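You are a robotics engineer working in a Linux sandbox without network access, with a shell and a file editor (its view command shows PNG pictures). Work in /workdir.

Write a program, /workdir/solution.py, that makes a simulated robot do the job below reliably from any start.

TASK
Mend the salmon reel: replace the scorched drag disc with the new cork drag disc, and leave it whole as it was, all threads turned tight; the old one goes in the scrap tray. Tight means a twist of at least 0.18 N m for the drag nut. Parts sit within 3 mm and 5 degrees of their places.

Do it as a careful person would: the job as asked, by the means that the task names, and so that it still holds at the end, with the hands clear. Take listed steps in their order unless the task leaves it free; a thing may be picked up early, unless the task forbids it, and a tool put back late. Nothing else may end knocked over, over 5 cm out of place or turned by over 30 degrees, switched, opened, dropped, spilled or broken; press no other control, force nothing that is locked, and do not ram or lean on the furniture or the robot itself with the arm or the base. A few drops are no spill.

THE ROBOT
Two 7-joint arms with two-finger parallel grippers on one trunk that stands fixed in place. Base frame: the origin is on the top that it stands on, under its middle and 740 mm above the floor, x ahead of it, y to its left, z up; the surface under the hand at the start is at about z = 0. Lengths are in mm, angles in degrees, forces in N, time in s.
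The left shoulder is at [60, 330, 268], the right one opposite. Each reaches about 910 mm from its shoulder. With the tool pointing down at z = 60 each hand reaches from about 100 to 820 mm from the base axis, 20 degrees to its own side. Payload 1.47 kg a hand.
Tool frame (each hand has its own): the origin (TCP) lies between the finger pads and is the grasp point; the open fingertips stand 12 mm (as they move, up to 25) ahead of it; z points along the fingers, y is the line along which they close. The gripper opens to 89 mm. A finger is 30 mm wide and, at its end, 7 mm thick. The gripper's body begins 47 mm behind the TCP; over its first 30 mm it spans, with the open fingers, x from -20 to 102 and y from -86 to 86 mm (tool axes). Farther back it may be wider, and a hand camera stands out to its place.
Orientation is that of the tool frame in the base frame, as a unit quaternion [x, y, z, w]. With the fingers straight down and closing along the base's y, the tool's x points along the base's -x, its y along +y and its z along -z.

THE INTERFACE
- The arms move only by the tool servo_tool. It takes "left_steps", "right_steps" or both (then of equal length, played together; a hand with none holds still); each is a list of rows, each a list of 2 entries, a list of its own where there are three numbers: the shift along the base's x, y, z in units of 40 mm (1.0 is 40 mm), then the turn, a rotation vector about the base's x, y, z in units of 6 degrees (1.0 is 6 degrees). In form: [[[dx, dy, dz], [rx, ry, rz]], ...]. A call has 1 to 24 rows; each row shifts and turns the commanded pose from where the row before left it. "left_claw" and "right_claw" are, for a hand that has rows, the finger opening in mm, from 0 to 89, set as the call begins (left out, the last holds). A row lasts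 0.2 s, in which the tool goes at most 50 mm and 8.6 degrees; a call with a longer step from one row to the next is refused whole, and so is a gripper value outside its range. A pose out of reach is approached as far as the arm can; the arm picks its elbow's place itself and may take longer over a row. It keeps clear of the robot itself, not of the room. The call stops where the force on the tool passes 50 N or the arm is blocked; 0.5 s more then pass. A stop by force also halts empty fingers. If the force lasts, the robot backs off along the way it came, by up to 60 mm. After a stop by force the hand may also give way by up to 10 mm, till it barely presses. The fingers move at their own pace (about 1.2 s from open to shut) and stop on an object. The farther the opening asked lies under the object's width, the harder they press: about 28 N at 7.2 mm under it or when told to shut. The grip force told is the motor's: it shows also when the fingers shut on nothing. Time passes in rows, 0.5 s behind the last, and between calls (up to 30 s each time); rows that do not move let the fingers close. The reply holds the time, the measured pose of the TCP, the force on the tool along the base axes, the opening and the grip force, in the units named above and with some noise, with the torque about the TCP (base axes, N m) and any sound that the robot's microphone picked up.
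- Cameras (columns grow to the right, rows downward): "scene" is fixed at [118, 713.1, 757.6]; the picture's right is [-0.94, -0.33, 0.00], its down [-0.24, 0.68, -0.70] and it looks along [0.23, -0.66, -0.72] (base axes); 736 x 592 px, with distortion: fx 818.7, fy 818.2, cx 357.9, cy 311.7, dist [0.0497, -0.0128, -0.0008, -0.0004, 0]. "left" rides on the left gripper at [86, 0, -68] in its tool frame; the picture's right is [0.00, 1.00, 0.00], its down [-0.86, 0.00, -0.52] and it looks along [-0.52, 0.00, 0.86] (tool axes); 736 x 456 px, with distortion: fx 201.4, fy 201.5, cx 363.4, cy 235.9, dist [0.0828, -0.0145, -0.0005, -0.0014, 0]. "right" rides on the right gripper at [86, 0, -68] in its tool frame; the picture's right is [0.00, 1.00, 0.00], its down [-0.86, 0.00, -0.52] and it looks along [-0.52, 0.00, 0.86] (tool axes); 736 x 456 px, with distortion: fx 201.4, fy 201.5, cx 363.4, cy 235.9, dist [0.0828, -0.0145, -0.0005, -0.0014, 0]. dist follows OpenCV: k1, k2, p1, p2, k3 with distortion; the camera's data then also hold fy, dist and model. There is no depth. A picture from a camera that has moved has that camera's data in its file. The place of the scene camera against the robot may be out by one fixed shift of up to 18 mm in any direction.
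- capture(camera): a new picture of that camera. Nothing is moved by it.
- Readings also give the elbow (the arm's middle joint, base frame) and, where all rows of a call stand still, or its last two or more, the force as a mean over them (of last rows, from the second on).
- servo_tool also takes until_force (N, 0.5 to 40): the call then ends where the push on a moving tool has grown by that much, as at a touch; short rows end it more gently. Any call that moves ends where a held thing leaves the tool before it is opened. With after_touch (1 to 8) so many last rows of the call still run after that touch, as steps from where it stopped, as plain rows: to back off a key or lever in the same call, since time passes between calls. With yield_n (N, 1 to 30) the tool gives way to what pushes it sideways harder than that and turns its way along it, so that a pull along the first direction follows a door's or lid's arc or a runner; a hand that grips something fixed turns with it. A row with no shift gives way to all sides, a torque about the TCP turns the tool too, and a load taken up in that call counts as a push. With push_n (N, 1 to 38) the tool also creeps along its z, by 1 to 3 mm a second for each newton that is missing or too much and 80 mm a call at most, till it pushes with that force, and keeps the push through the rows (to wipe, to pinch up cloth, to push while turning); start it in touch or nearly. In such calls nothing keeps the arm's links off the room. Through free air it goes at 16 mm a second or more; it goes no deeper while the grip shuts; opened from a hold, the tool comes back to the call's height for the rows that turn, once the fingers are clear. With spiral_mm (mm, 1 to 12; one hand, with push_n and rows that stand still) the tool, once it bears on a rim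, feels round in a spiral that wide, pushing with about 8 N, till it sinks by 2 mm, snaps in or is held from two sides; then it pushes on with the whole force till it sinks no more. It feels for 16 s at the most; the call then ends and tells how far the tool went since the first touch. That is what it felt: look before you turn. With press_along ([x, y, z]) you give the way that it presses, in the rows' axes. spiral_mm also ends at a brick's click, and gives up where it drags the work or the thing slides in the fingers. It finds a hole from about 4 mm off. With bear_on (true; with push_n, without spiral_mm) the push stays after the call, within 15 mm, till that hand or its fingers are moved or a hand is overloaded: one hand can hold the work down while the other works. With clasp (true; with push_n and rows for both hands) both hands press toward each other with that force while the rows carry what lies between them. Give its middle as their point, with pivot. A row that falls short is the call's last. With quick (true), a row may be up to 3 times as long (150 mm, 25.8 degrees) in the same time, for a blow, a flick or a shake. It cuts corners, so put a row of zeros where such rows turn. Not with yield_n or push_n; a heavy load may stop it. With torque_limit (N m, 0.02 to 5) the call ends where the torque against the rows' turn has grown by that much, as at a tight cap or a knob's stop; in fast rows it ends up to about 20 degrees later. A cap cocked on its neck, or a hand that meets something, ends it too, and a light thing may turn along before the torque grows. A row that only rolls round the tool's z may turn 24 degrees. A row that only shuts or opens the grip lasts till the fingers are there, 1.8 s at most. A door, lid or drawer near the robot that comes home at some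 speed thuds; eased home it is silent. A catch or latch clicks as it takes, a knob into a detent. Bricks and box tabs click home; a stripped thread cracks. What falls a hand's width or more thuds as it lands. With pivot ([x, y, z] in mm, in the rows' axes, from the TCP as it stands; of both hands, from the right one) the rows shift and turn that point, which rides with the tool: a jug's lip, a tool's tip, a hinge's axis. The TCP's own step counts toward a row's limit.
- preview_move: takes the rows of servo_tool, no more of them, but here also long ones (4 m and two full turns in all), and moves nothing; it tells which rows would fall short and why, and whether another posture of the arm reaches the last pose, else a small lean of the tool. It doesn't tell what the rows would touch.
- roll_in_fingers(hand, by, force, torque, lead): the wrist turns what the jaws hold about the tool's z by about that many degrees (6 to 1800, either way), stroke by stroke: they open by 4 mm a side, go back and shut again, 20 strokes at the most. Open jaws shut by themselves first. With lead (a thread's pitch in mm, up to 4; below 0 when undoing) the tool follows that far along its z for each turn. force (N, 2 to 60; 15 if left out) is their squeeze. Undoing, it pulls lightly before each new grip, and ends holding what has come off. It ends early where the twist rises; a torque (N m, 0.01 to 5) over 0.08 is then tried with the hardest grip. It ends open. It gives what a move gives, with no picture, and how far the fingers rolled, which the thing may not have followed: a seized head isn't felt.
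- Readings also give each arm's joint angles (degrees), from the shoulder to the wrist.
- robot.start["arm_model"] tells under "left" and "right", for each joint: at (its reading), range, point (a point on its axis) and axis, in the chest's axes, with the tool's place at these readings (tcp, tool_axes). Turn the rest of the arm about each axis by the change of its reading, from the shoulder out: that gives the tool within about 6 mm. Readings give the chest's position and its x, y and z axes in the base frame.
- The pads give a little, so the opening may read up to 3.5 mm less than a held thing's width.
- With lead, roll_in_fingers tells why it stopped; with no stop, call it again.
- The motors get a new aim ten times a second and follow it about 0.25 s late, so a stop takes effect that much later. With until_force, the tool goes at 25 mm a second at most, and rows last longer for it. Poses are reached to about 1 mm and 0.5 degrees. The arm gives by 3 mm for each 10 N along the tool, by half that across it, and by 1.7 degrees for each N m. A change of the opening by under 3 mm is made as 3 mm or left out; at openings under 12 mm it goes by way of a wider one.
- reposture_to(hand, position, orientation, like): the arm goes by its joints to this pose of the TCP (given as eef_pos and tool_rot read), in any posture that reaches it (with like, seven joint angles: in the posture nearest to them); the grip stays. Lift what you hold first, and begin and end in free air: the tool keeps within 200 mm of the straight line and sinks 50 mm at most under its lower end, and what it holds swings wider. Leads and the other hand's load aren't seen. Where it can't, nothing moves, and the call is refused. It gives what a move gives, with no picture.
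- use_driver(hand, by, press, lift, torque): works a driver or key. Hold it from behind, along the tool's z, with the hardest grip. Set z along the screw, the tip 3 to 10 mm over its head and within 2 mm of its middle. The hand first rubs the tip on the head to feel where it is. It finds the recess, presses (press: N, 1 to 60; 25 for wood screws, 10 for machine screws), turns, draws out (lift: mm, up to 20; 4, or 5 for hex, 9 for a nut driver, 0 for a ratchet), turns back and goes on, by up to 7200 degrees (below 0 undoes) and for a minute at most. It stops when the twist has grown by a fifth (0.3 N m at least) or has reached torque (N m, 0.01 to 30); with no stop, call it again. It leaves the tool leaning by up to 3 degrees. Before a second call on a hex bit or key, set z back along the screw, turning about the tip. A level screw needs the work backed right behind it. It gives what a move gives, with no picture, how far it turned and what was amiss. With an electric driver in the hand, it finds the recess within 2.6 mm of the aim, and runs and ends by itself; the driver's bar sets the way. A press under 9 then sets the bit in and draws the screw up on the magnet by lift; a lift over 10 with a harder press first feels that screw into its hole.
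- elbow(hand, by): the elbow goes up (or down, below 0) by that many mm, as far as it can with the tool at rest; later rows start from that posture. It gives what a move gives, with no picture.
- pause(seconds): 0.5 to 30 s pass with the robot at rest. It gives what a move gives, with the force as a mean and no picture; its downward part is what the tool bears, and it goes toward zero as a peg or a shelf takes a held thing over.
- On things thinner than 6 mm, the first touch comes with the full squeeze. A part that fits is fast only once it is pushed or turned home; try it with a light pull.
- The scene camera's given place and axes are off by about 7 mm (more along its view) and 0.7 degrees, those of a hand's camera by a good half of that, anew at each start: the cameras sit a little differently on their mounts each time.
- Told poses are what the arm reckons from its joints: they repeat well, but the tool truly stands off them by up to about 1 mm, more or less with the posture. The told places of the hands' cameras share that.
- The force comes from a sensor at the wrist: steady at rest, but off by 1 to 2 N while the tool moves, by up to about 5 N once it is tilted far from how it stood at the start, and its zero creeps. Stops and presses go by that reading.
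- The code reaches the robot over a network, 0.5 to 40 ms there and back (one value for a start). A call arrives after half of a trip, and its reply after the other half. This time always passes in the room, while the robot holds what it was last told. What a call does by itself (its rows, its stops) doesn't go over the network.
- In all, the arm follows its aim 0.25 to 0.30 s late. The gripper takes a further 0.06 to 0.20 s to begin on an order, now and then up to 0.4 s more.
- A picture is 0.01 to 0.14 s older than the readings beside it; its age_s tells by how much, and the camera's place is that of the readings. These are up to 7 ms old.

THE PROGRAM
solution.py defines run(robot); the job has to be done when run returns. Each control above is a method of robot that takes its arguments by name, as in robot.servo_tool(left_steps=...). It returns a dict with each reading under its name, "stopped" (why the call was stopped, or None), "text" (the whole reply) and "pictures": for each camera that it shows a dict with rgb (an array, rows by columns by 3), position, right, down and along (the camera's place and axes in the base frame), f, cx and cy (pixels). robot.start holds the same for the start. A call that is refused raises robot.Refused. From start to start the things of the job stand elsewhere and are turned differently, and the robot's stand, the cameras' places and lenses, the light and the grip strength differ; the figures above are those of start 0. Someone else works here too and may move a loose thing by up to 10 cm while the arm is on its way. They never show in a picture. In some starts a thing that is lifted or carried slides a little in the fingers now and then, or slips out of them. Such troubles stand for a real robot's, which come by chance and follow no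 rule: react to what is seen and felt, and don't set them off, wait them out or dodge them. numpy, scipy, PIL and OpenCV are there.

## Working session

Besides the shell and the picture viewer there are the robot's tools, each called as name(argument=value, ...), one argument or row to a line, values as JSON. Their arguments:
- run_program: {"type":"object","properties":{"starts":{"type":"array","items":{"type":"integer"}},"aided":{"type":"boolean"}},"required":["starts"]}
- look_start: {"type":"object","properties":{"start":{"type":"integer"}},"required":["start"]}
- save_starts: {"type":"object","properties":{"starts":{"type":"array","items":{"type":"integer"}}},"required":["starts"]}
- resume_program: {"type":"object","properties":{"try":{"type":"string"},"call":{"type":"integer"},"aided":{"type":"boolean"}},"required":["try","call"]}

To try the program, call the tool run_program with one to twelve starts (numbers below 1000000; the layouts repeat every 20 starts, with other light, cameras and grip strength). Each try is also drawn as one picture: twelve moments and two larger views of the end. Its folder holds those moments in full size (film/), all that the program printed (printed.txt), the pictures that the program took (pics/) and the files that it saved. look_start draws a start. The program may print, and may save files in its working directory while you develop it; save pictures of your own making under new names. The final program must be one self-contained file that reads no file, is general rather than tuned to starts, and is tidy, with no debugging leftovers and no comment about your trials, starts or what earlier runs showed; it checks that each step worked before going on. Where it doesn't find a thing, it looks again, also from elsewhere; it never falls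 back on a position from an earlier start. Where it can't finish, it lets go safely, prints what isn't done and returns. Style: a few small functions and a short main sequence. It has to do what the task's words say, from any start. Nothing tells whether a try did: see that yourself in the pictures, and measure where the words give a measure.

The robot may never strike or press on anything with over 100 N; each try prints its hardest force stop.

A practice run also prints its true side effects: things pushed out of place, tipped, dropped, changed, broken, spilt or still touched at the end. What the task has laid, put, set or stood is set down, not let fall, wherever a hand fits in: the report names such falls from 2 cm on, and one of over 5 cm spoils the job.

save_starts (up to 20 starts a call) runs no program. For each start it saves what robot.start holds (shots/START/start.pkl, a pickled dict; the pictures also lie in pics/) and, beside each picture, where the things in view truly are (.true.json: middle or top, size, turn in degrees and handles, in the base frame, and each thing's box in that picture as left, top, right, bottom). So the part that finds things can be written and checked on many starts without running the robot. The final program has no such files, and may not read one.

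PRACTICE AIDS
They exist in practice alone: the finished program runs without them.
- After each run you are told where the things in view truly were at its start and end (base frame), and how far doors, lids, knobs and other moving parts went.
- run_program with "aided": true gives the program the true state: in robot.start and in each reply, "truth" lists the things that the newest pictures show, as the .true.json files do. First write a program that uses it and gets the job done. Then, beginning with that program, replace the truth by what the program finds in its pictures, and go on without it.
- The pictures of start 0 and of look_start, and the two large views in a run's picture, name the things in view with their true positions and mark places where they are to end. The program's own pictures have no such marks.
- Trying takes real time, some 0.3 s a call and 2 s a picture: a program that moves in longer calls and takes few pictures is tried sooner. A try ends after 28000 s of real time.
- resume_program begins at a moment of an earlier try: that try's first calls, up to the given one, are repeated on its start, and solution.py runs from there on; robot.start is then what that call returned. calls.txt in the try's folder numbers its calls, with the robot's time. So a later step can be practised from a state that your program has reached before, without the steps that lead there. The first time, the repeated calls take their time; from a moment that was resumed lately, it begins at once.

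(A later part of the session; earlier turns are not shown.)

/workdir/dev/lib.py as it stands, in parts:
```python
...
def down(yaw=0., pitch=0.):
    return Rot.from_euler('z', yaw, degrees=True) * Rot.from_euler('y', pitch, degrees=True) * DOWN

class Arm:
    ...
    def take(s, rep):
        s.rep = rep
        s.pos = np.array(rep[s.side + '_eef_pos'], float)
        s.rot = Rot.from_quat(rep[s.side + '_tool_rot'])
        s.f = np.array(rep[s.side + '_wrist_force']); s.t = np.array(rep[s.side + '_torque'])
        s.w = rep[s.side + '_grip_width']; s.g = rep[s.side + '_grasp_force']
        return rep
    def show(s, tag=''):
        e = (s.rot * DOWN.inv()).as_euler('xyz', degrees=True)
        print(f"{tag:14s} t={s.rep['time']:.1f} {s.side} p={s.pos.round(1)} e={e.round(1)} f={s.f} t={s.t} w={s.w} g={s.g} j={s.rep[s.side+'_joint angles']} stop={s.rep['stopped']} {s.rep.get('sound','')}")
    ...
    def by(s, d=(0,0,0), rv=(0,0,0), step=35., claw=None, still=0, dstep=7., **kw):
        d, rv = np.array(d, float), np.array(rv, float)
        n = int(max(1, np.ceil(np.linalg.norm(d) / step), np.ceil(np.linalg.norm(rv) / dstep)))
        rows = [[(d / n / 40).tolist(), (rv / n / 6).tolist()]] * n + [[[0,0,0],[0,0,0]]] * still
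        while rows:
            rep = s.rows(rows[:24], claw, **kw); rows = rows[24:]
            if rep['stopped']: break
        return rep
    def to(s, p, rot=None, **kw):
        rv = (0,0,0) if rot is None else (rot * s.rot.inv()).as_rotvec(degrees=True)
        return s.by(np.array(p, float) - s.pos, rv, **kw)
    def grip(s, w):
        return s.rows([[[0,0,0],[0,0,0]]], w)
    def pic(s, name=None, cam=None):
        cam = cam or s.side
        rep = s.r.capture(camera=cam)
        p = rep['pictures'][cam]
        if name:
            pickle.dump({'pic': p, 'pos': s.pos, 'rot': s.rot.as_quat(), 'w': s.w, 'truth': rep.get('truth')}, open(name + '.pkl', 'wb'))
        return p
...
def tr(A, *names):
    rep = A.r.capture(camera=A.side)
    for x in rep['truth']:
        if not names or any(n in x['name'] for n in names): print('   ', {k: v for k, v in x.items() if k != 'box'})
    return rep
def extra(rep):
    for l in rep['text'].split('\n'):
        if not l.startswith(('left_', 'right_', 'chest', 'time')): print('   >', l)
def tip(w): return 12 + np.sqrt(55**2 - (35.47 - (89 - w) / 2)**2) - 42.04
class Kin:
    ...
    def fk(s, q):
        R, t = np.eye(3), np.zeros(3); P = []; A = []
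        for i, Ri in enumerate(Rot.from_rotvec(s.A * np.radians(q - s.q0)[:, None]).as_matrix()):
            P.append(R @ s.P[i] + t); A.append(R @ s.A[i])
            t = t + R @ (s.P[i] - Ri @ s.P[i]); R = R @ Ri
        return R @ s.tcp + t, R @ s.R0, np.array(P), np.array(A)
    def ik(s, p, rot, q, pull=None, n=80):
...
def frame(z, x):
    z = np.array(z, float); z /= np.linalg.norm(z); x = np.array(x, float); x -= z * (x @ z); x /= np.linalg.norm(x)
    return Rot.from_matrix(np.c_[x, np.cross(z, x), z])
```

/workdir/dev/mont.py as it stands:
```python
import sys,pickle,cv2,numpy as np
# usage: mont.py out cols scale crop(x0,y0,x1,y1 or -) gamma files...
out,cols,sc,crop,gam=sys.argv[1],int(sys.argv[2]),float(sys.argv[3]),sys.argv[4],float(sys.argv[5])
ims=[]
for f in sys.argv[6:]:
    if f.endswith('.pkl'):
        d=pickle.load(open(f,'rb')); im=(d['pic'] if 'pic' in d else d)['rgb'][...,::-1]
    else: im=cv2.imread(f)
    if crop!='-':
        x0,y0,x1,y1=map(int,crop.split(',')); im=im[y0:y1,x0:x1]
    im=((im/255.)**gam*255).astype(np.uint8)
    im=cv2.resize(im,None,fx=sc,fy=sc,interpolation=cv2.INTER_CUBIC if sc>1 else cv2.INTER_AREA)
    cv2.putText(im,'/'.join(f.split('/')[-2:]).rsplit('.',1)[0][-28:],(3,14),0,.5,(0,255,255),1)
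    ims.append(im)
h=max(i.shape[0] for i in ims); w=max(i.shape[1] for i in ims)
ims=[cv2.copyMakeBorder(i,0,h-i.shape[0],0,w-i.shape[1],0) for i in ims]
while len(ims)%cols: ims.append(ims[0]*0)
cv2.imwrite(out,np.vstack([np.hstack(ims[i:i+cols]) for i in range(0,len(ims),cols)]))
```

```bash
cd /workdir; r=$(ls -d runs/* | tail -1); echo $r; cat $r/printed.txt | grep -v allow | sed 's/j=\[.*\]//' | cut -c1-170; tail -3 $r/calls.txt; python3 dev/mont.py dev/a.png 3 1.7 180,150,550,450 0.7 $r/d{0,1,2,3,4}.pkl
```

```text
runs/009_start0
               t=247.4 left p=[259.3  84.6 230.7] e=[ -4.1 -86.8 -85.9] f=[ 4.1 -1.2  1.4] t=[ 0.19  0.01 -0.64] w=88.8 g=0.0  stop=None 
               t=249.0 right p=[ 270.  -128.9  314.1] e=[   0.1   -0.2 -179.9] f=[-0.3 -0.2 -2.3] t=[ 0.03 -0.06 -0.01] w=28.1 g=28.3  stop=None 
               t=250.5 right p=[ 270.2 -128.6  313.8] e=[   0.1   -0.2 -179.9] f=[-0.2 -0.5 -2.4] t=[ 0.05 -0.04 -0.01] w=28.1 g=28.2  stop=None 
[ 270.2        -117.84248975  237.08839111]
               t=253.3 left p=[267.2   2.7 236.3] e=[179.2 -78.7  90.4] f=[ 5.7 -1.6  2.2] t=[ 0.26 -0.2  -0.85] w=61.9 g=0.0  stop=stopped in row 7 (left hand): the arm 
               t=256.6 left p=[ 270.3 -107.2  222.5] e=[179.9 -75.3  89.9] f=[ 6.1 -1.5  2.3] t=[ 0.26 -0.26 -0.9 ] w=61.9 g=0.0  stop=stopped in row 13 (left hand): the 
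    {'name': 'reel spool', 'centre': [269.0, -129.0, 282.0], 'size': [112.0, 112.0, 47.0], 'yaw': -179.0, 'tilt': 0, 'foot_top_z': [258.0, 306.0]}
    {'name': 'scorched drag disc', 'centre': [269.0, -129.0, 254.0], 'size': [46.0, 46.0, 9.0], 'yaw': -179.0, 'tilt': 0, 'foot_top_z': [250.0, 259.0]}
touch          t=258.0 left p=[ 269.4 -107.3  227.4] e=[179.7 -75.1  90.1] f=[ 6.  -1.7  2.3] t=[ 0.25 -0.27 -0.89] w=61.9 g=0.1  stop=stopped in row 4 (left hand): the f
               t=250.5 right p=[ 270.2 -128.6  313.8] e=[   0.1   -0.2 -179.9] f=[-0.2 -0.5 -2.4] t=[ 0.05 -0.04 -0.01] w=28.1 g=28.2  stop=None 
grip           t=261.8 left p=[ 269.1 -105.8  225.8] e=[-179.4  -75.2   89.3] f=[ 6.2 -1.7  2.3] t=[ 0.25 -0.27 -0.91] w=30.0 g=0.2  stop=None 
               t=261.8 right p=[ 270.2 -128.6  313.9] e=[   0.1   -0.2 -179.9] f=[-0.1 -0.1 -2.3] t=[ 0.01 -0.03 -0.01] w=28.1 g=27.4  stop=None 
pull           t=262.7 left p=[ 267.4 -105.6  226.1] e=[-179.9  -75.1   89.6] f=[ 5.8 -1.8  2.4] t=[ 0.26 -0.26 -0.86] w=30.0 g=0.2  stop=stopped in row 2 (left hand): th
               t=262.7 right p=[ 270.2 -128.7  313.8] e=[   0.1   -0.2 -179.9] f=[-0.2 -0.1 -2.4] t=[ 0.02 -0.04 -0.01] w=28.1 g=28.2  stop=stopped in row 2 (left hand): 
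   > the left forearm leant on something, up to 49 N
   > hardest press of base, trunk or arm so far: 49 N
   > stops so far: 3
   > stopped in row 2 (left hand): the arm was blocked (forearm on something outside); the commanded pose is now the measured one
pull           t=264.1 left p=[ 265.5 -105.1  225.9] e=[-179.1  -75.    88.7] f=[ 5.9 -1.7  2.4] t=[ 0.26 -0.27 -0.87] w=30.0 g=0.1  stop=None 
               t=264.1 right p=[ 270.2 -128.6  313.9] e=[   0.1   -0.2 -179.9] f=[-0.3 -0.2 -2.5] t=[ 0.02 -0.06 -0.02] w=28.1 g=27.7  stop=None 
   > the left forearm leant on something, up to 21 N
   > hardest press of base, trunk or arm so far: 49 N
   > stops so far: 3
pull           t=265.5 left p=[ 265.3 -104.8  225.5] e=[-180.   -75.    89.6] f=[ 5.8 -1.8  2.3] t=[ 0.24 -0.26 -0.86] w=30.0 g=0.1  stop=None 
               t=265.5 right p=[ 270.2 -128.6  313.9] e=[   0.1   -0.2 -179.9] f=[-0.1 -0.3 -2.4] t=[ 0.05 -0.02 -0.01] w=28.1 g=28.1  stop=None 
   > the left forearm leant on something, up to 34 N
   > hardest press of base, trunk or arm so far: 49 N
   > stops so far: 3
pull           t=266.5 left p=[ 262.6 -104.3  225.4] e=[-178.6  -74.9   87.9] f=[ 6.  -1.6  2.4] t=[ 0.28 -0.28 -0.88] w=30.0 g=0.0  stop=stopped in row 3 (left hand): th
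               t=266.5 right p=[ 270.2 -128.8  313.8] e=[   0.1   -0.2 -179.9] f=[-0.1 -0.2 -2.4] t=[ 0.02 -0.04 -0.01] w=28.1 g=27.8  stop=stopped in row 3 (left hand): 
   > the left forearm leant on something, up to 50 N
   > hardest press of base, trunk or arm so far: 49 N
   > stops so far: 4
   > stopped in row 3 (left hand): the arm was blocked (forearm on something outside); the commanded pose is now the measured one
pull           t=267.9 left p=[ 262.5 -104.2  224.3] e=[-178.6  -74.9   87.9] f=[ 6.  -1.8  2.4] t=[ 0.25 -0.27 -0.88] w=30.0 g=0.0  stop=None 
               t=267.9 right p=[ 270.2 -128.6  313.8] e=[   0.1   -0.2 -179.9] f=[-0.1 -0.2 -2.4] t=[ 0.02 -0.03 -0.01] w=28.1 g=27.7  stop=None 
   > the left forearm leant on something, up to 4 N
   > hardest press of base, trunk or arm so far: 49 N
   > stops so far: 4
pull           t=269.3 left p=[ 262.6 -104.3  222.5] e=[-178.6  -74.9   87.9] f=[ 5.9 -1.7  2.3] t=[ 0.25 -0.27 -0.87] w=30.0 g=0.0  stop=None 
               t=269.3 right p=[ 270.2 -128.6  313.8] e=[   0.1   -0.2 -179.9] f=[ 0.  -0.3 -2.6] t=[ 0.05 -0.01 -0.01] w=28.1 g=27.9  stop=None 
   > hardest press of base, trunk or arm so far: 49 N
   > stops so far: 4
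pull           t=270.2 left p=[ 260.3 -103.7  222.5] e=[-178.5  -74.8   87.6] f=[ 6.  -1.7  2.6] t=[ 0.29 -0.27 -0.89] w=30.0 g=0.0  stop=stopped in row 3 (left hand): th
               t=270.2 right p=[ 270.2 -128.7  313.8] e=[   0.1   -0.2 -179.9] f=[-0.2 -0.3 -2.5] t=[ 0.03 -0.05 -0.01] w=28.1 g=28.2  stop=stopped in row 3 (left hand): 
   > the left forearm leant on something, up to 42 N
   > hardest press of base, trunk or arm so far: 49 N
   > stops so far: 5
   > stopped in row 3 (left hand): the arm was blocked (forearm on something outside); the commanded pose is now the measured one
pull           t=271.6 left p=[ 259.8 -103.5  223.4] e=[-178.7  -74.7   87.8] f=[ 5.9 -1.9  2.5] t=[ 0.28 -0.27 -0.88] w=30.0 g=0.0  stop=None 
               t=271.6 right p=[ 270.2 -128.6  313.8] e=[   0.1   -0.2 -179.9] f=[-0.1 -0.1 -2.4] t=[ 0.   -0.03 -0.01] w=28.1 g=28.1  stop=None 
   > the left forearm leant on something, up to 13 N
   > hardest press of base, trunk or arm so far: 49 N
   > stops so far: 5
pull           t=273.0 left p=[ 259.8 -102.7  224.3] e=[-179.6  -74.5   88.7] f=[ 5.9 -1.7  2.4] t=[ 0.26 -0.28 -0.88] w=30.0 g=0.1  stop=None 
               t=273.0 right p=[ 270.2 -128.6  313.9] e=[   0.1   -0.2 -179.9] f=[-0.1 -0.1 -2.7] t=[ 0.01 -0.04 -0.01] w=28.1 g=27.9  stop=None 
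   > the left forearm leant on something, up to 21 N
   > hardest press of base, trunk or arm so far: 49 N
   > stops so far: 5
pull           t=274.4 left p=[ 255.7 -102.2  226.4] e=[-179.3  -74.2   87.8] f=[ 5.7 -1.7  2.2] t=[ 0.23 -0.28 -0.85] w=30.0 g=0.1  stop=None 
               t=274.4 right p=[ 270.1 -128.7  313.9] e=[   0.1   -0.2 -179.9] f=[ 0.  -0.3 -2.7] t=[ 0.04 -0.02 -0.01] w=28.1 g=27.4  stop=None 
   > the left forearm leant on something, up to 47 N
   > hardest press of base, trunk or arm so far: 49 N
   > stops so far: 5
pull           t=275.4 left p=[ 255.5 -101.2  227.2] e=[-179.5  -74.    88.1] f=[ 5.7 -1.7  2.3] t=[ 0.26 -0.28 -0.85] w=30.0 g=0.0  stop=stopped in row 3 (left hand): th
               t=275.4 right p=[ 270.2 -128.7  313.8] e=[   0.1   -0.2 -179.9] f=[-0.1 -0.2 -2.6] t=[ 0.03 -0.04 -0.01] w=28.1 g=28.0  stop=stopped in row 3 (left hand): 
   > the left forearm leant on something, up to 58 N
   > hardest press of base, trunk or arm so far: 58 N
   > stops so far: 6
   > stopped in row 3 (left hand): the arm was blocked (forearm on something outside); the commanded pose is now the measured one
pull           t=276.8 left p=[ 250.9 -100.9  229.2] e=[-178.5  -73.8   86.6] f=[ 6.2 -1.9 -0.9] t=[ 0.35 -0.22 -0.87] w=30.0 g=0.5  stop=None 
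               t=276.8 right p=[ 270.  -128.6  315.1] e=[  -0.    -0.2 -179.9] f=[-0.4 -0.2  0.7] t=[ 0.09 -0.02 -0.01] w=28.1 g=28.6  stop=None 
   > the left forearm leant on something, up to 23 N
   > hardest press of base, trunk or arm so far: 58 N
   > stops so far: 6
pull           t=278.2 left p=[ 250.5 -100.4  229.9] e=[-179.   -73.7   87. ] f=[ 6.6 -2.6 -2.3] t=[ 0.36 -0.19 -0.87] w=30.0 g=1.3  stop=None 
               t=278.2 right p=[ 270.  -128.4  315.7] e=[  -0.1   -0.2 -179.9] f=[-0.9  0.2  2.2] t=[0.12 0.01 0.  ] w=28.1 g=27.8  stop=None 
   > the left forearm leant on something, up to 46 N
   > hardest press of base, trunk or arm so far: 58 N
   > stops so far: 6
pull           t=279.2 left p=[ 250.2 -100.   229.8] e=[-179.   -73.7   87. ] f=[ 6.1 -1.6  1.9] t=[ 0.26 -0.3  -0.9 ] w=30.0 g=0.0  stop=stopped in row 3 (left hand): th
               t=279.2 right p=[ 269.9 -128.5  316.1] e=[  -0.1   -0.3 -179.9] f=[ 0.  -0.1 -2. ] t=[ 0.03 -0.02  0.  ] w=28.1 g=28.1  stop=stopped in row 3 (left hand): 
   > the left forearm leant on something, up to 56 N
   > hardest press of base, trunk or arm so far: 58 N
   > stops so far: 7
   > stopped in row 3 (left hand): the arm was blocked (forearm on something outside); the commanded pose is now the measured one
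    {'name': 'reel spool', 'centre': [269.0, -128.0, 285.0], 'size': [112.0, 112.0, 47.0], 'yaw': -179.0, 'tilt': 2, 'foot_top_z': [259.0, 310.0]}
    {'name': 'scorched drag disc', 'centre': [265.0, -128.0, 257.0], 'size': [46.0, 46.0, 9.0], 'yaw': -179.0, 'tilt': 2, 'foot_top_z': [251.0, 262.0]}
193 279.2 s servo_tool
194 279.2 s capture
195 279.3 s capture
```

View /workdir/dev/a.png

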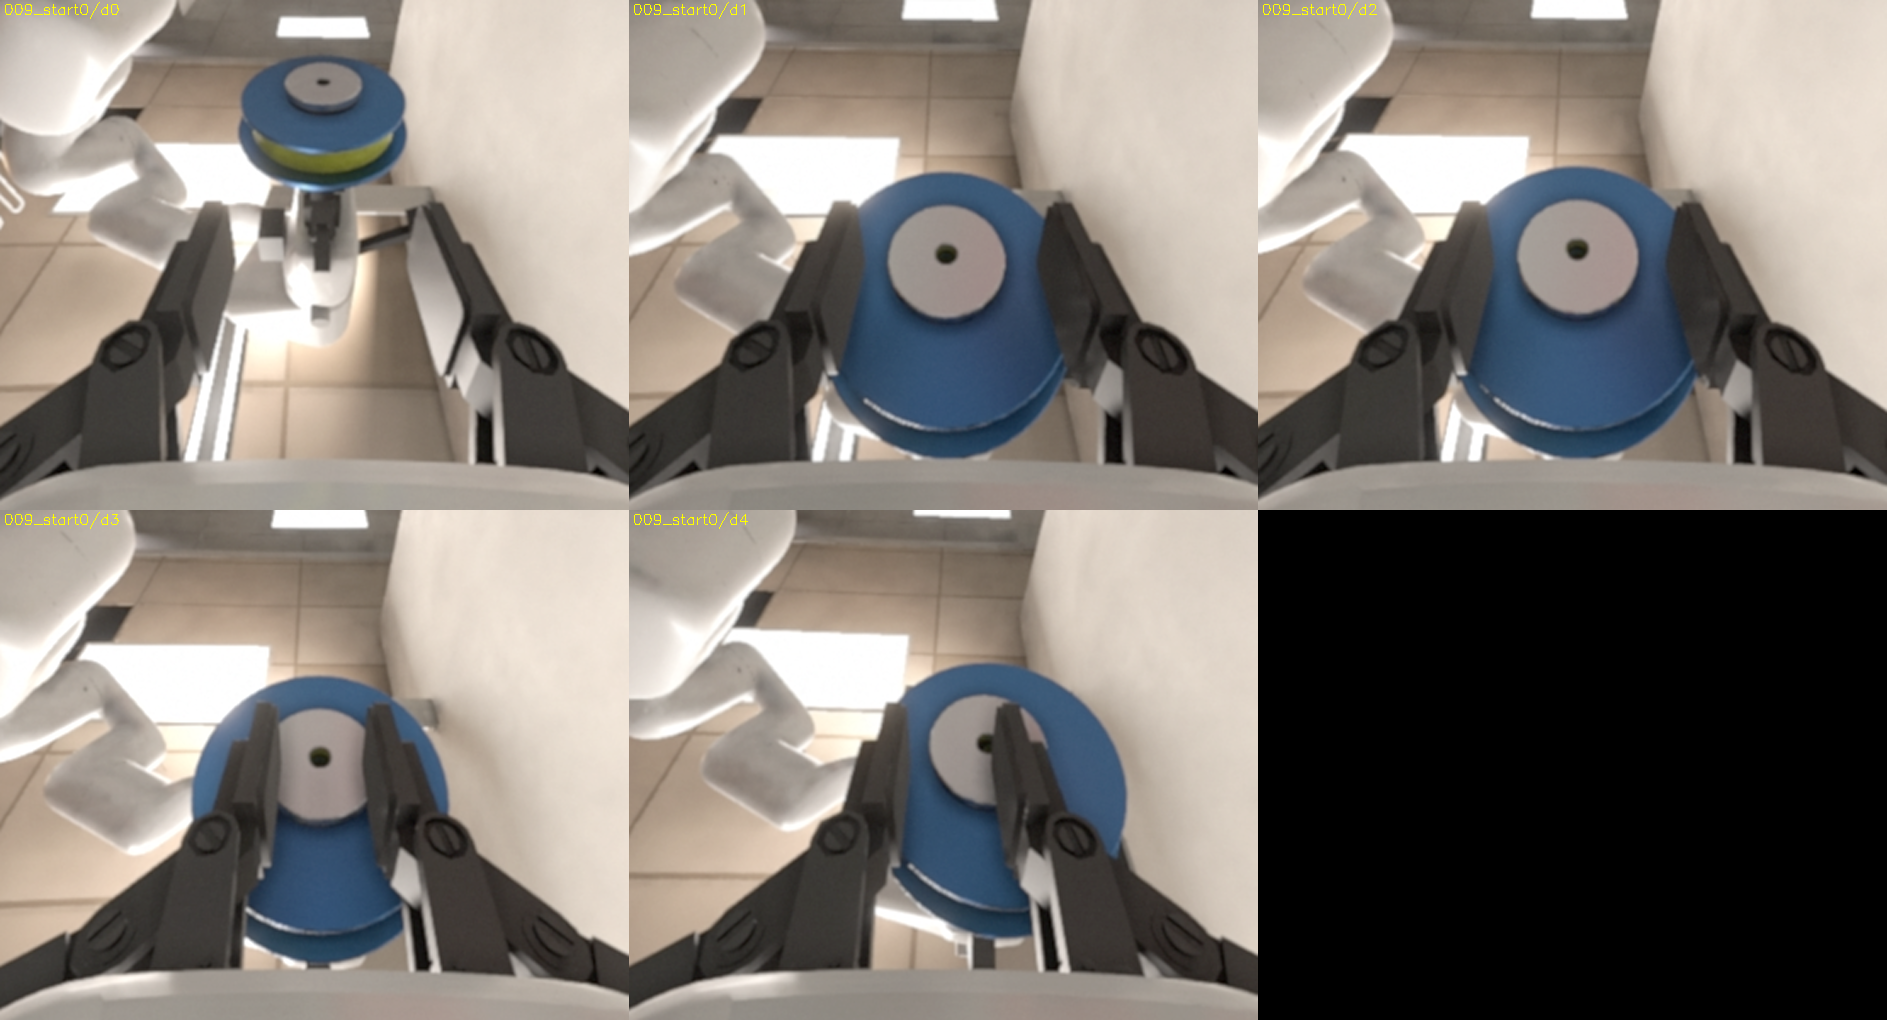

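```bash
cd /workdir; cat > dev/k1.py <<'EOF'
exec(open('dev/lib.py').read())
st=pickle.load(open('shots/0/start.pkl','rb'))
K={s:Kin(st,s) for s in('left','right')}
print(K['left'].fk(np.array([144.7, -103.7, -120.2, 152.8, -64.5, -33.7, 117.9]))[2].round())
def sols(side,p,rot):
    k=K[side]; out=[]
    for j5,j6 in ((0,-40),(90,60),(-90,60),(60,-60),(-60,-60)):
      for j7 in (-90,90):
        q0=np.array([30,-20,0,130,j5,j6,j7])
        q,e=k.ik(np.array(p,float),rot,q0,n=50)
        if e<1:
            m=np.minimum(q-k.lo,k.hi-q).min(); P=k.fk(q)[2]
            o=(round(m),q.round().astype(int).tolist(),'elb',P[3].round().tolist(),'wr',P[4].round().tolist())
            if not any(np.abs(np.array(o[1])-np.array(x[1]))[4:].max()<40 for x in out): out.append(o)
    for o in sorted(out,reverse=True)[:3]: print('    ',o)
for X,Z,th in((300,400,90),(340,400,90),(300,400,60)):
  n=np.array([0,np.sin(np.radians(th)),-np.cos(np.radians(th))]); C=np.array([X,0,Z])
  for xd in ((1,0,0),(0,0,1)):
    print('right',X,Z,th,xd); sols('right',C-45*n,frame(n,xd))
    print('left',X,Z,th,xd); sols('left',C+30*n,frame(-n,xd))
EOF
python3 dev/k1.py
```

```text
[[ 60. 330. 268.]
 [ 60. 330. 268.]
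 [292. 494. 199.]
 [313. 454. 173.]
 [191. 128. 127.]
 [191. 128. 127.]
 [255.  43. 187.]]
right 300 400 90 (1, 0, 0)
     (32, [89, -32, -76, 149, -97, -57, 127], 'elb', [109.0, -473.0, 525.0], 'wr', [346.0, -292.0, 339.0])
     (22, [117, -94, -48, 143, 130, -27, -96], 'elb', [228.0, -575.0, 283.0], 'wr', [308.0, -292.0, 476.0])
     (21, [27, -45, -11, 160, 92, 69, -27], 'elb', [-87.0, -416.0, 512.0], 'wr', [232.0, -292.0, 435.0])
left 300 400 90 (1, 0, 0)
     (32, [91, -28, -75, 149, -92, -58, 125], 'elb', [113.0, 456.0, 533.0], 'wr', [344.0, 277.0, 338.0])
     (25, [118, -91, -49, 143, 128, -24, -93], 'elb', [233.0, 570.0, 297.0], 'wr', [304.0, 277.0, 476.0])
     (22, [29, -43, -9, 159, 95, 67, -28], 'elb', [-78.0, 418.0, 517.0], 'wr', [233.0, 277.0, 436.0])
right 300 400 90 (0, 0, 1)
     (36, [100, -60, -77, 145, -120, -31, 54], 'elb', [152.0, -565.0, 425.0], 'wr', [361.0, -292.0, 355.0])
     (21, [27, -45, -10, 160, 92, 69, -117], 'elb', [-87.0, -415.0, 513.0], 'wr', [232.0, -292.0, 435.0])
     (19, [80, -70, -43, 162, 65, 23, -107], 'elb', [51.0, -595.0, 404.0], 'wr', [227.0, -292.0, 423.0])
left 300 400 90 (0, 0, 1)
     (36, [104, -62, -78, 145, -120, -27, 53], 'elb', [169.0, 565.0, 414.0], 'wr', [361.0, 277.0, 354.0])
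     (22, [28, -43, -8, 159, 95, 68, -118], 'elb', [-80.0, 413.0, 517.0], 'wr', [233.0, 277.0, 436.0])
     (19, [88, -72, -45, 162, 65, 15, -108], 'elb', [89.0, 598.0, 394.0], 'wr', [228.0, 277.0, 423.0])
right 340 400 90 (1, 0, 0)
     (28, [26, -34, -13, 153, 92, 73, -31], 'elb', [-46.0, -395.0, 539.0], 'wr', [275.0, -292.0, 439.0])
     (21, [122, -95, -52, 135, 131, -31, -104], 'elb', [249.0, -559.0, 274.0], 'wr', [358.0, -292.0, 474.0])
     (20, [98, -88, -66, 161, -5, 11, 29], 'elb', [146.0, -613.0, 301.0], 'wr', [273.0, -292.0, 363.0])
left 340 400 90 (1, 0, 0)
     (28, [28, -33, -11, 153, 94, 71, -31], 'elb', [-40.0, 394.0, 541.0], 'wr', [275.0, 277.0, 440.0])
     (23, [123, -93, -52, 135, 129, -29, -101], 'elb', [255.0, 554.0, 283.0], 'wr', [355.0, 277.0, 475.0])
     (21, [101, -86, -67, 160, -8, 8, 31], 'elb', [165.0, 606.0, 307.0], 'wr', [275.0, 277.0, 361.0])
right 340 400 90 (0, 0, 1)
     (44, [106, -56, -83, 137, -121, -35, 55], 'elb', [175.0, -547.0, 436.0], 'wr', [402.0, -292.0, 356.0])
     (28, [26, -34, -13, 153, 92, 73, -121], 'elb', [-46.0, -394.0, 539.0], 'wr', [275.0, -292.0, 439.0])
     (24, [89, -72, -53, 157, 51, 19, -102], 'elb', [98.0, -599.0, 388.0], 'wr', [266.0, -292.0, 415.0])
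left 340 400 90 (0, 0, 1)
     (44, [109, -58, -83, 137, -121, -32, 54], 'elb', [188.0, 546.0, 428.0], 'wr', [401.0, 277.0, 355.0])
     (28, [27, -33, -10, 153, 94, 71, -121], 'elb', [-41.0, 392.0, 541.0], 'wr', [275.0, 277.0, 440.0])
     (24, [95, -73, -54, 157, 50, 14, -101], 'elb', [125.0, 597.0, 382.0], 'wr', [265.0, 277.0, 415.0])
right 300 400 60 (1, 0, 0)
     (40, [-10, -49, 19, 141, 74, 86, -3], 'elb', [-122.0, -282.0, 499.0], 'wr', [224.0, -251.0, 549.0])
     (39, [131, -68, -41, 119, 136, -55, -88], 'elb', [253.0, -502.0, 415.0], 'wr', [298.0, -215.0, 612.0])
     (34, [101, -78, -46, 147, -30, 43, 72], 'elb', [152.0, -596.0, 366.0], 'wr', [276.0, -289.0, 483.0])
left 300 400 60 (1, 0, 0)
     (26, [-48, 61, 70, 155, -81, -66, 78], 'elb', [274.0, 493.0, 395.0], 'wr', [284.0, 203.0, 197.0])
     (16, [40, -20, -23, 165, 116, 100, -60], 'elb', [31.0, 380.0, 560.0], 'wr', [262.0, 273.0, 319.0])
     (13, [-51, -90, 99, 168, -136, 124, 21], 'elb', [-85.0, 70.0, 259.0], 'wr', [229.0, 226.0, 238.0])
right 300 400 60 (0, 0, 1)
     (34, [99, -75, -46, 147, -25, 41, -22], 'elb', [138.0, -595.0, 378.0], 'wr', [272.0, -288.0, 485.0])
     (34, [67, -54, -26, 147, 30, 42, -63], 'elb', [-1.0, -530.0, 480.0], 'wr', [232.0, -270.0, 516.0])
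     (31, [42, -17, -24, 122, -123, -64, 86], 'elb', [45.0, -372.0, 562.0], 'wr', [376.0, -256.0, 541.0])
left 300 400 60 (0, 0, 1)
     (25, [126, -78, -106, 156, -87, -49, -15], 'elb', [271.0, 535.0, 313.0], 'wr', [280.0, 203.0, 198.0])
     (16, [27, -19, -10, 165, 118, 104, -148], 'elb', [23.0, 359.0, 562.0], 'wr', [260.0, 272.0, 318.0])
     (12, [-52, -80, 95, 169, -146, 130, -78], 'elb', [-79.0, 71.0, 313.0], 'wr', [226.0, 232.0, 248.0])
```

View /workdir/runs/009_start0/film/11_279s.png

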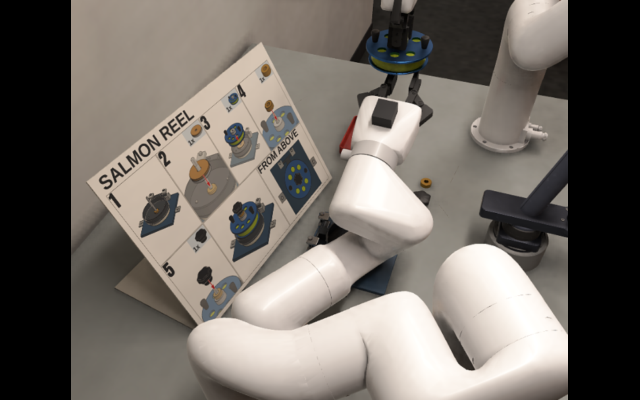

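```bash
cd /workdir; sed -n '144,156p' runs/008_start0/calls.txt; cat >> dev/lib.py <<'EOF'
def repost(A, p, rot, like=None):
    kw = {} if like is None else {'like': [float(x) for x in like]}
    try:
        A.take(A.r.reposture_to(hand=A.side, position=[float(x) for x in p], orientation=rot.as_quat().tolist(), **kw))
    except A.r.Refused as e:
        print('REFUSED', e); return False
    A.show('repost'); print('   elbow', A.rep[A.side + '_elbow']); extra(A.rep)
    return True
EOF
cat > dev/e1.py <<'EOF'
def run(robot):
    L, R = Arm(robot, 'left'), Arm(robot, 'right')
    R.show()
    X, Z = 350, 400
    lrot = frame((0,-1,0),(1,0,0)); rrot = frame((0,1,0),(1,0,0))
    repost(L, [X, 100, Z], lrot, [28,-33,-11,153,94,71,-31])
    R.to([X, -60, Z], down(-180), step=25); R.show()
    R.to([X, -45, Z], rrot, dstep=6, still=3); R.show(); print(R.rep['right_elbow'])
    L.to([X, 100, Z], lrot, claw=56, still=3); L.show(); L.pic('d0'); tr(L, 'scorch', 'spool')
    y = -45 + 55.3 + tip(56)
    L.to([X, y+12, Z], lrot, step=15, still=3); L.show(); L.pic('d1')
    L.by((0,-20,0), step=2, until_force=3); L.show('touch'); R.take(L.rep); R.show(); L.pic('d2'); print(y)
    L.by((0,3,0)); L.grip(30); L.by(still=4); L.show('grip'); R.take(L.rep); R.show(); L.pic('d3')
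    for i in range(12):
        rep = L.by((0,2,0), still=3); L.show('pull'); R.take(rep); R.show(); extra(rep)
    L.pic('d4'); tr(L, 'scorch', 'spool')
    L.by((0,50,0), step=10, still=3); L.pic('d5'); tr(L, 'scorch', 'spool')
EOF
cat dev/lib.py dev/e1.py > solution.py
```

```text
144 188.8 s servo_tool
145 190.4 s servo_tool
146 192.0 s servo_tool
147 193.4 s servo_tool
148 194.9 s servo_tool
149 197.7 s servo_tool
150 197.7 s capture
151 200.7 s servo_tool
152 200.7 s capture
153 202.5 s servo_tool
154 206.5 s servo_tool
155 208.9 s servo_tool
156 213.3 s servo_tool
```

resume_program(
  try="runs/008_start0",
  call=153,
  aided=true,
)

```text
start 0: the program ran to its end; ended at 242 s after 31 calls; force stops 0; side effects: reel disc old is still touched; reel spool is still touched; picture: runs/010_start0/film.png
truly, at the start (base frame, mm): cork drag disc middle [279.0, 315.0, 18.0], turned -116.0 degrees; reel spool middle [260.0, 100.0, 64.0], turned -90.0 degrees; thrust collar middle [260.0, 100.0, 84.0], turned -90.0 degrees; drag nut middle [260.0, 100.0, 101.0], turned -90.0 degrees; reel scrap top [330.0, -210.0, 4.0], turned -90.0 degrees; disc rest middle [279.0, 315.0, 7.0], turned -116.0 degrees; reel leaflet middle [493.0, 119.0, 133.0], turned -100.0 degrees; scrap tray middle [330.0, -210.0, 11.0], turned -90.0 degrees
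truly, at the end (base frame, mm): cork drag disc middle [279.0, 315.0, 18.0], turned -116.0 degrees; reel spool middle [350.0, -14.0, 399.0], turned 180.0 degrees; thrust collar middle [180.0, -120.0, 5.0], turned -90.0 degrees; drag nut middle [179.0, -60.0, 12.0], turned 1.0 degrees; scorched drag disc middle [350.0, 87.0, 400.0], turned 180.0 degrees; reel scrap top [330.0, -210.0, 4.0], turned -90.0 degrees; reel leaflet middle [493.0, 119.0, 133.0], turned -100.0 degrees; scrap tray middle [330.0, -210.0, 11.0], turned -90.0 degrees
 g=28.3 j=[15.9, -31.5, -5.1, 151.9, 94.1, 78.6, -31.5] stop=None 
   > left joints allow a turn about the tool's z of: [140.0, -200.0]
pull           t=235.2 left p=[349.7  52.1 400.8] e=[ 89.6   0.2 179.8] f=[ 4.5 -1.7  1.3] t=[ 0.18 -0.02 -0.69] w=46.0 g=27.9 j=[25.7, -32.7, -14.2, 151.5, 89.9, 74.3, -30.7] stop=None 
               t=235.2 right p=[350.1 -45.6 400.1] e=[-90.3   0.3 179.7] f=[-0.3 -0.2 -2.2] t=[ 0.03  0.01 -0.07] w=28.1 g=28.1 j=[15.9, -31.5, -5.1, 151.9, 94.1, 78.6, -31.5] stop=None 
   > left joints allow a turn about the tool's z of: [140.0, -200.0]
pull           t=236.6 left p=[349.9  54.3 400.6] e=[ 89.6   0.2 179.8] f=[ 4.6 -1.9  1.3] t=[ 0.18 -0.02 -0.7 ] w=46.0 g=28.1 j=[25.5, -32.7, -14.5, 151.6, 89.6, 74.6, -30.7] stop=None 
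               t=236.6 right p=[350.1 -45.6 400.1] e=[-90.3   0.3 179.7] f=[-0.3 -0.4 -2.3] t=[ 0.04  0.01 -0.07] w=28.1 g=27.9 j=[15.9, -31.5, -5.1, 151.9, 94.1, 78.6, -31.5] stop=None 
   > left joints allow a turn about the tool's z of: [140.0, -200.0]
pull           t=238.0 left p=[349.2  56.1 400.3] e=[ 89.6   0.2 179.8] f=[ 4.5 -1.6  1.5] t=[ 0.2  -0.02 -0.68] w=46.0 g=27.8 j=[25.3, -33.0, -14.7, 151.7, 89.3, 74.8, -30.6] stop=None 
               t=238.0 right p=[350.1 -45.6 400.1] e=[-90.3   0.3 179.7] f=[-0.3 -0.2 -2.4] t=[ 0.07  0.   -0.08] w=28.1 g=27.5 j=[15.9, -31.5, -5.1, 151.9, 94.1, 78.6, -31.5] stop=None 
   > left joints allow a turn about the tool's z of: [140.0, -200.0]
pull           t=239.4 left p=[349.4  58.7 400.4] e=[ 89.6   0.2 179.8] f=[ 4.6 -1.8  1.6] t=[ 0.22 -0.02 -0.7 ] w=46.0 g=27.8 j=[25.2, -33.0, -15.0, 151.8, 88.9, 75.1, -30.5] stop=None 
               t=239.4 right p=[350.1 -45.6 400.1] e=[-90.3   0.3 179.7] f=[-0.2 -0.3 -2.4] t=[ 0.05  0.   -0.05] w=28.1 g=27.5 j=[15.9, -31.5, -5.1, 151.9, 94.1, 78.6, -31.5] stop=None 
   > left joints allow a turn about the tool's z of: [140.0, -200.0]
    {'name': 'reel spool', 'centre': [350.0, -14.0, 399.0], 'size': [112.0, 112.0, 47.0], 'yaw': 180.0, 'tilt': 90, 'foot_top_z': [343.0, 456.0]}
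    {'name': 'scorched drag disc', 'centre': [350.0, 37.0, 401.0], 'size': [46.0, 46.0, 9.0], 'yaw': 180.0, 'tilt': 90, 'foot_top_z': [377.0, 424.0]}
    {'name': 'reel spool', 'centre': [350.0, -14.0, 399.0], 'size': [112.0, 112.0, 47.0], 'yaw': 180.0, 'tilt': 90, 'foot_top_z': [343.0, 456.0]}
    {'name': 'scorched drag disc', 'centre': [350.0, 87.0, 400.0], 'size': [46.0, 46.0, 9.0], 'yaw': 180.0, 'tilt': 90, 'foot_top_z': [377.0, 424.0]}
```

```bash
cd /workdir; r=$(ls -d runs/* | tail -1); echo $r; cat $r/printed.txt | grep -v allow | awk 'NR>9{sub(/j=\[.*\]/,"")}1' | cut -c1-190; tail -3 $r/calls.txt; python3 dev/mont.py dev/a.png 3 1.4 180,130,550,450 0.7 $r/d{0,1,2,3,4,5}.pkl
```

```text
runs/010_start0
               t=202.5 right p=[290.6 -68.5 243.8] e=[   0.2   -0.2 -179.9] f=[-0.1 -0.3 -2.6] t=[0.06 0.   0.  ] w=28.1 g=27.7 j=[5.7, -30.6, 36.7, 136.8, 18.9, 69.9, 31.5] stop=None 
repost         t=207.1 left p=[349.7  99.7 400.4] e=[ 89.8  -0.2 179.8] f=[ 4.8 -1.3  1.6] t=[ 0.22 -0.02 -0.73] w=88.8 g=0.0 j=[22.0, -34.5, -20.7, 152.2, 82.0, 80.3, -29.1] stop=None 
   elbow [-49.0, 394.0, 536.9]
               t=209.1 right p=[350.2 -60.3 399.9] e=[  0.   -0.2 179.7] f=[ 0.1 -0.4 -2.2] t=[0.06 0.   0.  ] w=28.1 g=28.1 j=[0.6, -17.8, 33.9, 103.2, 9.9, 91.9, 34.0] stop=None 
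               t=213.4 right p=[349.7 -44.3 399.8] e=[-89.8   0.  179.7] f=[-0.5 -0.6 -2.5] t=[ 0.01  0.01 -0.09] w=28.1 g=28.2 j=[15.9, -31.7, -4.7, 151.8, 93.9, 78.1, -30.8] stop=None 
[-44.0, -363.9, 545.0]
               t=214.8 left p=[350.7  99.8 399.3] e=[  90.3   -0.  -179.7] f=[ 4.5 -1.3  1.7] t=[ 0.23 -0.03 -0.7 ] w=55.9 g=0.2 j=[22.0, -34.5, -20.8, 152.6, 82.6, 80.1, -29.8] stop=None 
    {'name': 'reel spool', 'centre': [349.0, -13.0, 399.0], 'size': [112.0, 112.0, 47.0], 'yaw': 180.0, 'tilt': 90, 'foot_top_z': [343.0, 456.0]}
    {'name': 'scorched drag disc', 'centre': [349.0, 15.0, 399.0], 'size': [46.0, 46.0, 9.0], 'yaw': 180.0, 'tilt': 90, 'foot_top_z': [376.0, 423.0]}
               t=216.9 left p=[349.6  44.6 400.3] e=[ 90.1   0.4 179.8] f=[ 4.7 -1.2  1.6] t=[ 0.22 -0.02 -0.73] w=55.9 g=0.1  stop=None 
touch          t=219.3 left p=[349.7  31.2 400.7] e=[ 89.7   0.2 179.8] f=[ 4.8 -1.2  1.8] t=[ 0.22 -0.02 -0.73] w=55.9 g=0.3  stop=stopped in row 9 (left hand): the force on the tool change
               t=219.3 right p=[350.1 -45.7 399.9] e=[-90.3   0.3 179.7] f=[-0.4 -0.5 -2.6] t=[ 0.03  0.   -0.07] w=28.1 g=28.0  stop=stopped in row 9 (left hand): the force on the tool chan
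31.884985230022096
grip           t=222.8 left p=[349.5  34.9 400.6] e=[ 89.6   0.2 179.8] f=[ 4.8 -1.2  1.7] t=[ 0.25 -0.03 -0.73] w=46.0 g=27.7  stop=None 
               t=222.8 right p=[350.1 -45.7 400.1] e=[-90.3   0.3 179.7] f=[-0.2 -0.5 -2.1] t=[ 0.03  0.01 -0.07] w=28.1 g=28.2  stop=None 
pull           t=224.2 left p=[349.2  35.7 400.4] e=[ 89.6   0.2 179.8] f=[ 4.7 -1.4  1.5] t=[ 0.2  -0.03 -0.72] w=46.0 g=28.4  stop=None 
               t=224.2 right p=[350.1 -45.6 400.1] e=[-90.3   0.3 179.7] f=[-0.4 -0.3 -2.3] t=[ 0.05  0.01 -0.09] w=28.1 g=27.9  stop=None 
pull           t=225.6 left p=[349.4  38.1 400.2] e=[ 89.6   0.2 179.8] f=[ 4.6 -1.7  1.5] t=[ 0.21 -0.03 -0.7 ] w=46.0 g=28.0  stop=None 
               t=225.6 right p=[350.1 -45.6 400.1] e=[-90.3   0.3 179.7] f=[-0.4 -0.1 -2.3] t=[ 0.05  0.   -0.09] w=28.1 g=27.7  stop=None 
pull           t=227.0 left p=[349.8  40.3 400.1] e=[ 89.6   0.2 179.8] f=[ 4.8 -1.6  1.7] t=[ 0.23 -0.03 -0.74] w=46.0 g=27.8  stop=None 
               t=227.0 right p=[350.1 -45.6 400.1] e=[-90.3   0.3 179.7] f=[-0.2  0.  -2.5] t=[ 0.07  0.01 -0.06] w=28.1 g=27.9  stop=None 
pull           t=228.3 left p=[349.8  42.5 400. ] e=[ 89.6   0.2 179.8] f=[ 4.6 -1.6  1.5] t=[ 0.21 -0.02 -0.71] w=46.0 g=28.1  stop=None 
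               t=228.3 right p=[350.1 -45.6 400.1] e=[-90.3   0.3 179.7] f=[-0.3 -0.2 -2.6] t=[ 0.09  0.   -0.07] w=28.1 g=27.8  stop=None 
pull           t=229.7 left p=[349.1  44.4 399.9] e=[ 89.6   0.2 179.8] f=[ 4.8 -1.5  1.4] t=[ 0.19 -0.02 -0.74] w=46.0 g=27.6  stop=None 
               t=229.7 right p=[350.1 -45.6 400.1] e=[-90.3   0.3 179.7] f=[-0.2 -0.3 -2.3] t=[ 0.05  0.01 -0.07] w=28.1 g=27.9  stop=None 
pull           t=231.1 left p=[349.7  45.7 399.9] e=[ 89.6   0.2 179.8] f=[ 4.7 -1.4  1.6] t=[ 0.23 -0.02 -0.72] w=46.0 g=27.5  stop=None 
               t=231.1 right p=[350.1 -45.6 400.1] e=[-90.3   0.3 179.7] f=[-0.4  0.  -2.3] t=[ 0.05  0.   -0.09] w=28.1 g=28.0  stop=None 
pull           t=232.5 left p=[350.1  47.9 400. ] e=[ 89.6   0.2 179.8] f=[ 4.8 -1.7  1.5] t=[ 0.2  -0.02 -0.73] w=46.0 g=27.8  stop=None 
               t=232.5 right p=[350.1 -45.6 400.1] e=[-90.3   0.3 179.7] f=[-0.2 -0.2 -2.3] t=[ 0.04  0.   -0.06] w=28.1 g=27.7  stop=None 
pull           t=233.9 left p=[349.3  49.8 400.8] e=[ 89.6   0.2 179.8] f=[ 4.7 -1.8  1.5] t=[ 0.2  -0.02 -0.72] w=46.0 g=27.3  stop=None 
               t=233.9 right p=[350.1 -45.6 400.1] e=[-90.3   0.3 179.7] f=[-0.4 -0.2 -2.4] t=[ 0.05  0.   -0.08] w=28.1 g=28.3  stop=None 
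pull           t=235.2 left p=[349.7  52.1 400.8] e=[ 89.6   0.2 179.8] f=[ 4.5 -1.7  1.3] t=[ 0.18 -0.02 -0.69] w=46.0 g=27.9  stop=None 
               t=235.2 right p=[350.1 -45.6 400.1] e=[-90.3   0.3 179.7] f=[-0.3 -0.2 -2.2] t=[ 0.03  0.01 -0.07] w=28.1 g=28.1  stop=None 
pull           t=236.6 left p=[349.9  54.3 400.6] e=[ 89.6   0.2 179.8] f=[ 4.6 -1.9  1.3] t=[ 0.18 -0.02 -0.7 ] w=46.0 g=28.1  stop=None 
               t=236.6 right p=[350.1 -45.6 400.1] e=[-90.3   0.3 179.7] f=[-0.3 -0.4 -2.3] t=[ 0.04  0.01 -0.07] w=28.1 g=27.9  stop=None 
pull           t=238.0 left p=[349.2  56.1 400.3] e=[ 89.6   0.2 179.8] f=[ 4.5 -1.6  1.5] t=[ 0.2  -0.02 -0.68] w=46.0 g=27.8  stop=None 
               t=238.0 right p=[350.1 -45.6 400.1] e=[-90.3   0.3 179.7] f=[-0.3 -0.2 -2.4] t=[ 0.07  0.   -0.08] w=28.1 g=27.5  stop=None 
pull           t=239.4 left p=[349.4  58.7 400.4] e=[ 89.6   0.2 179.8] f=[ 4.6 -1.8  1.6] t=[ 0.22 -0.02 -0.7 ] w=46.0 g=27.8  stop=None 
               t=239.4 right p=[350.1 -45.6 400.1] e=[-90.3   0.3 179.7] f=[-0.2 -0.3 -2.4] t=[ 0.05  0.   -0.05] w=28.1 g=27.5  stop=None 
    {'name': 'reel spool', 'centre': [350.0, -14.0, 399.0], 'size': [112.0, 112.0, 47.0], 'yaw': 180.0, 'tilt': 90, 'foot_top_z': [343.0, 456.0]}
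    {'name': 'scorched drag disc', 'centre': [350.0, 37.0, 401.0], 'size': [46.0, 46.0, 9.0], 'yaw': 180.0, 'tilt': 90, 'foot_top_z': [377.0, 424.0]}
    {'name': 'reel spool', 'centre': [350.0, -14.0, 399.0], 'size': [112.0, 112.0, 47.0], 'yaw': 180.0, 'tilt': 90, 'foot_top_z': [343.0, 456.0]}
    {'name': 'scorched drag disc', 'centre': [350.0, 87.0, 400.0], 'size': [46.0, 46.0, 9.0], 'yaw': 180.0, 'tilt': 90, 'foot_top_z': [377.0, 424.0]}
182 241.6 s servo_tool
183 241.6 s capture
184 241.6 s capture
```

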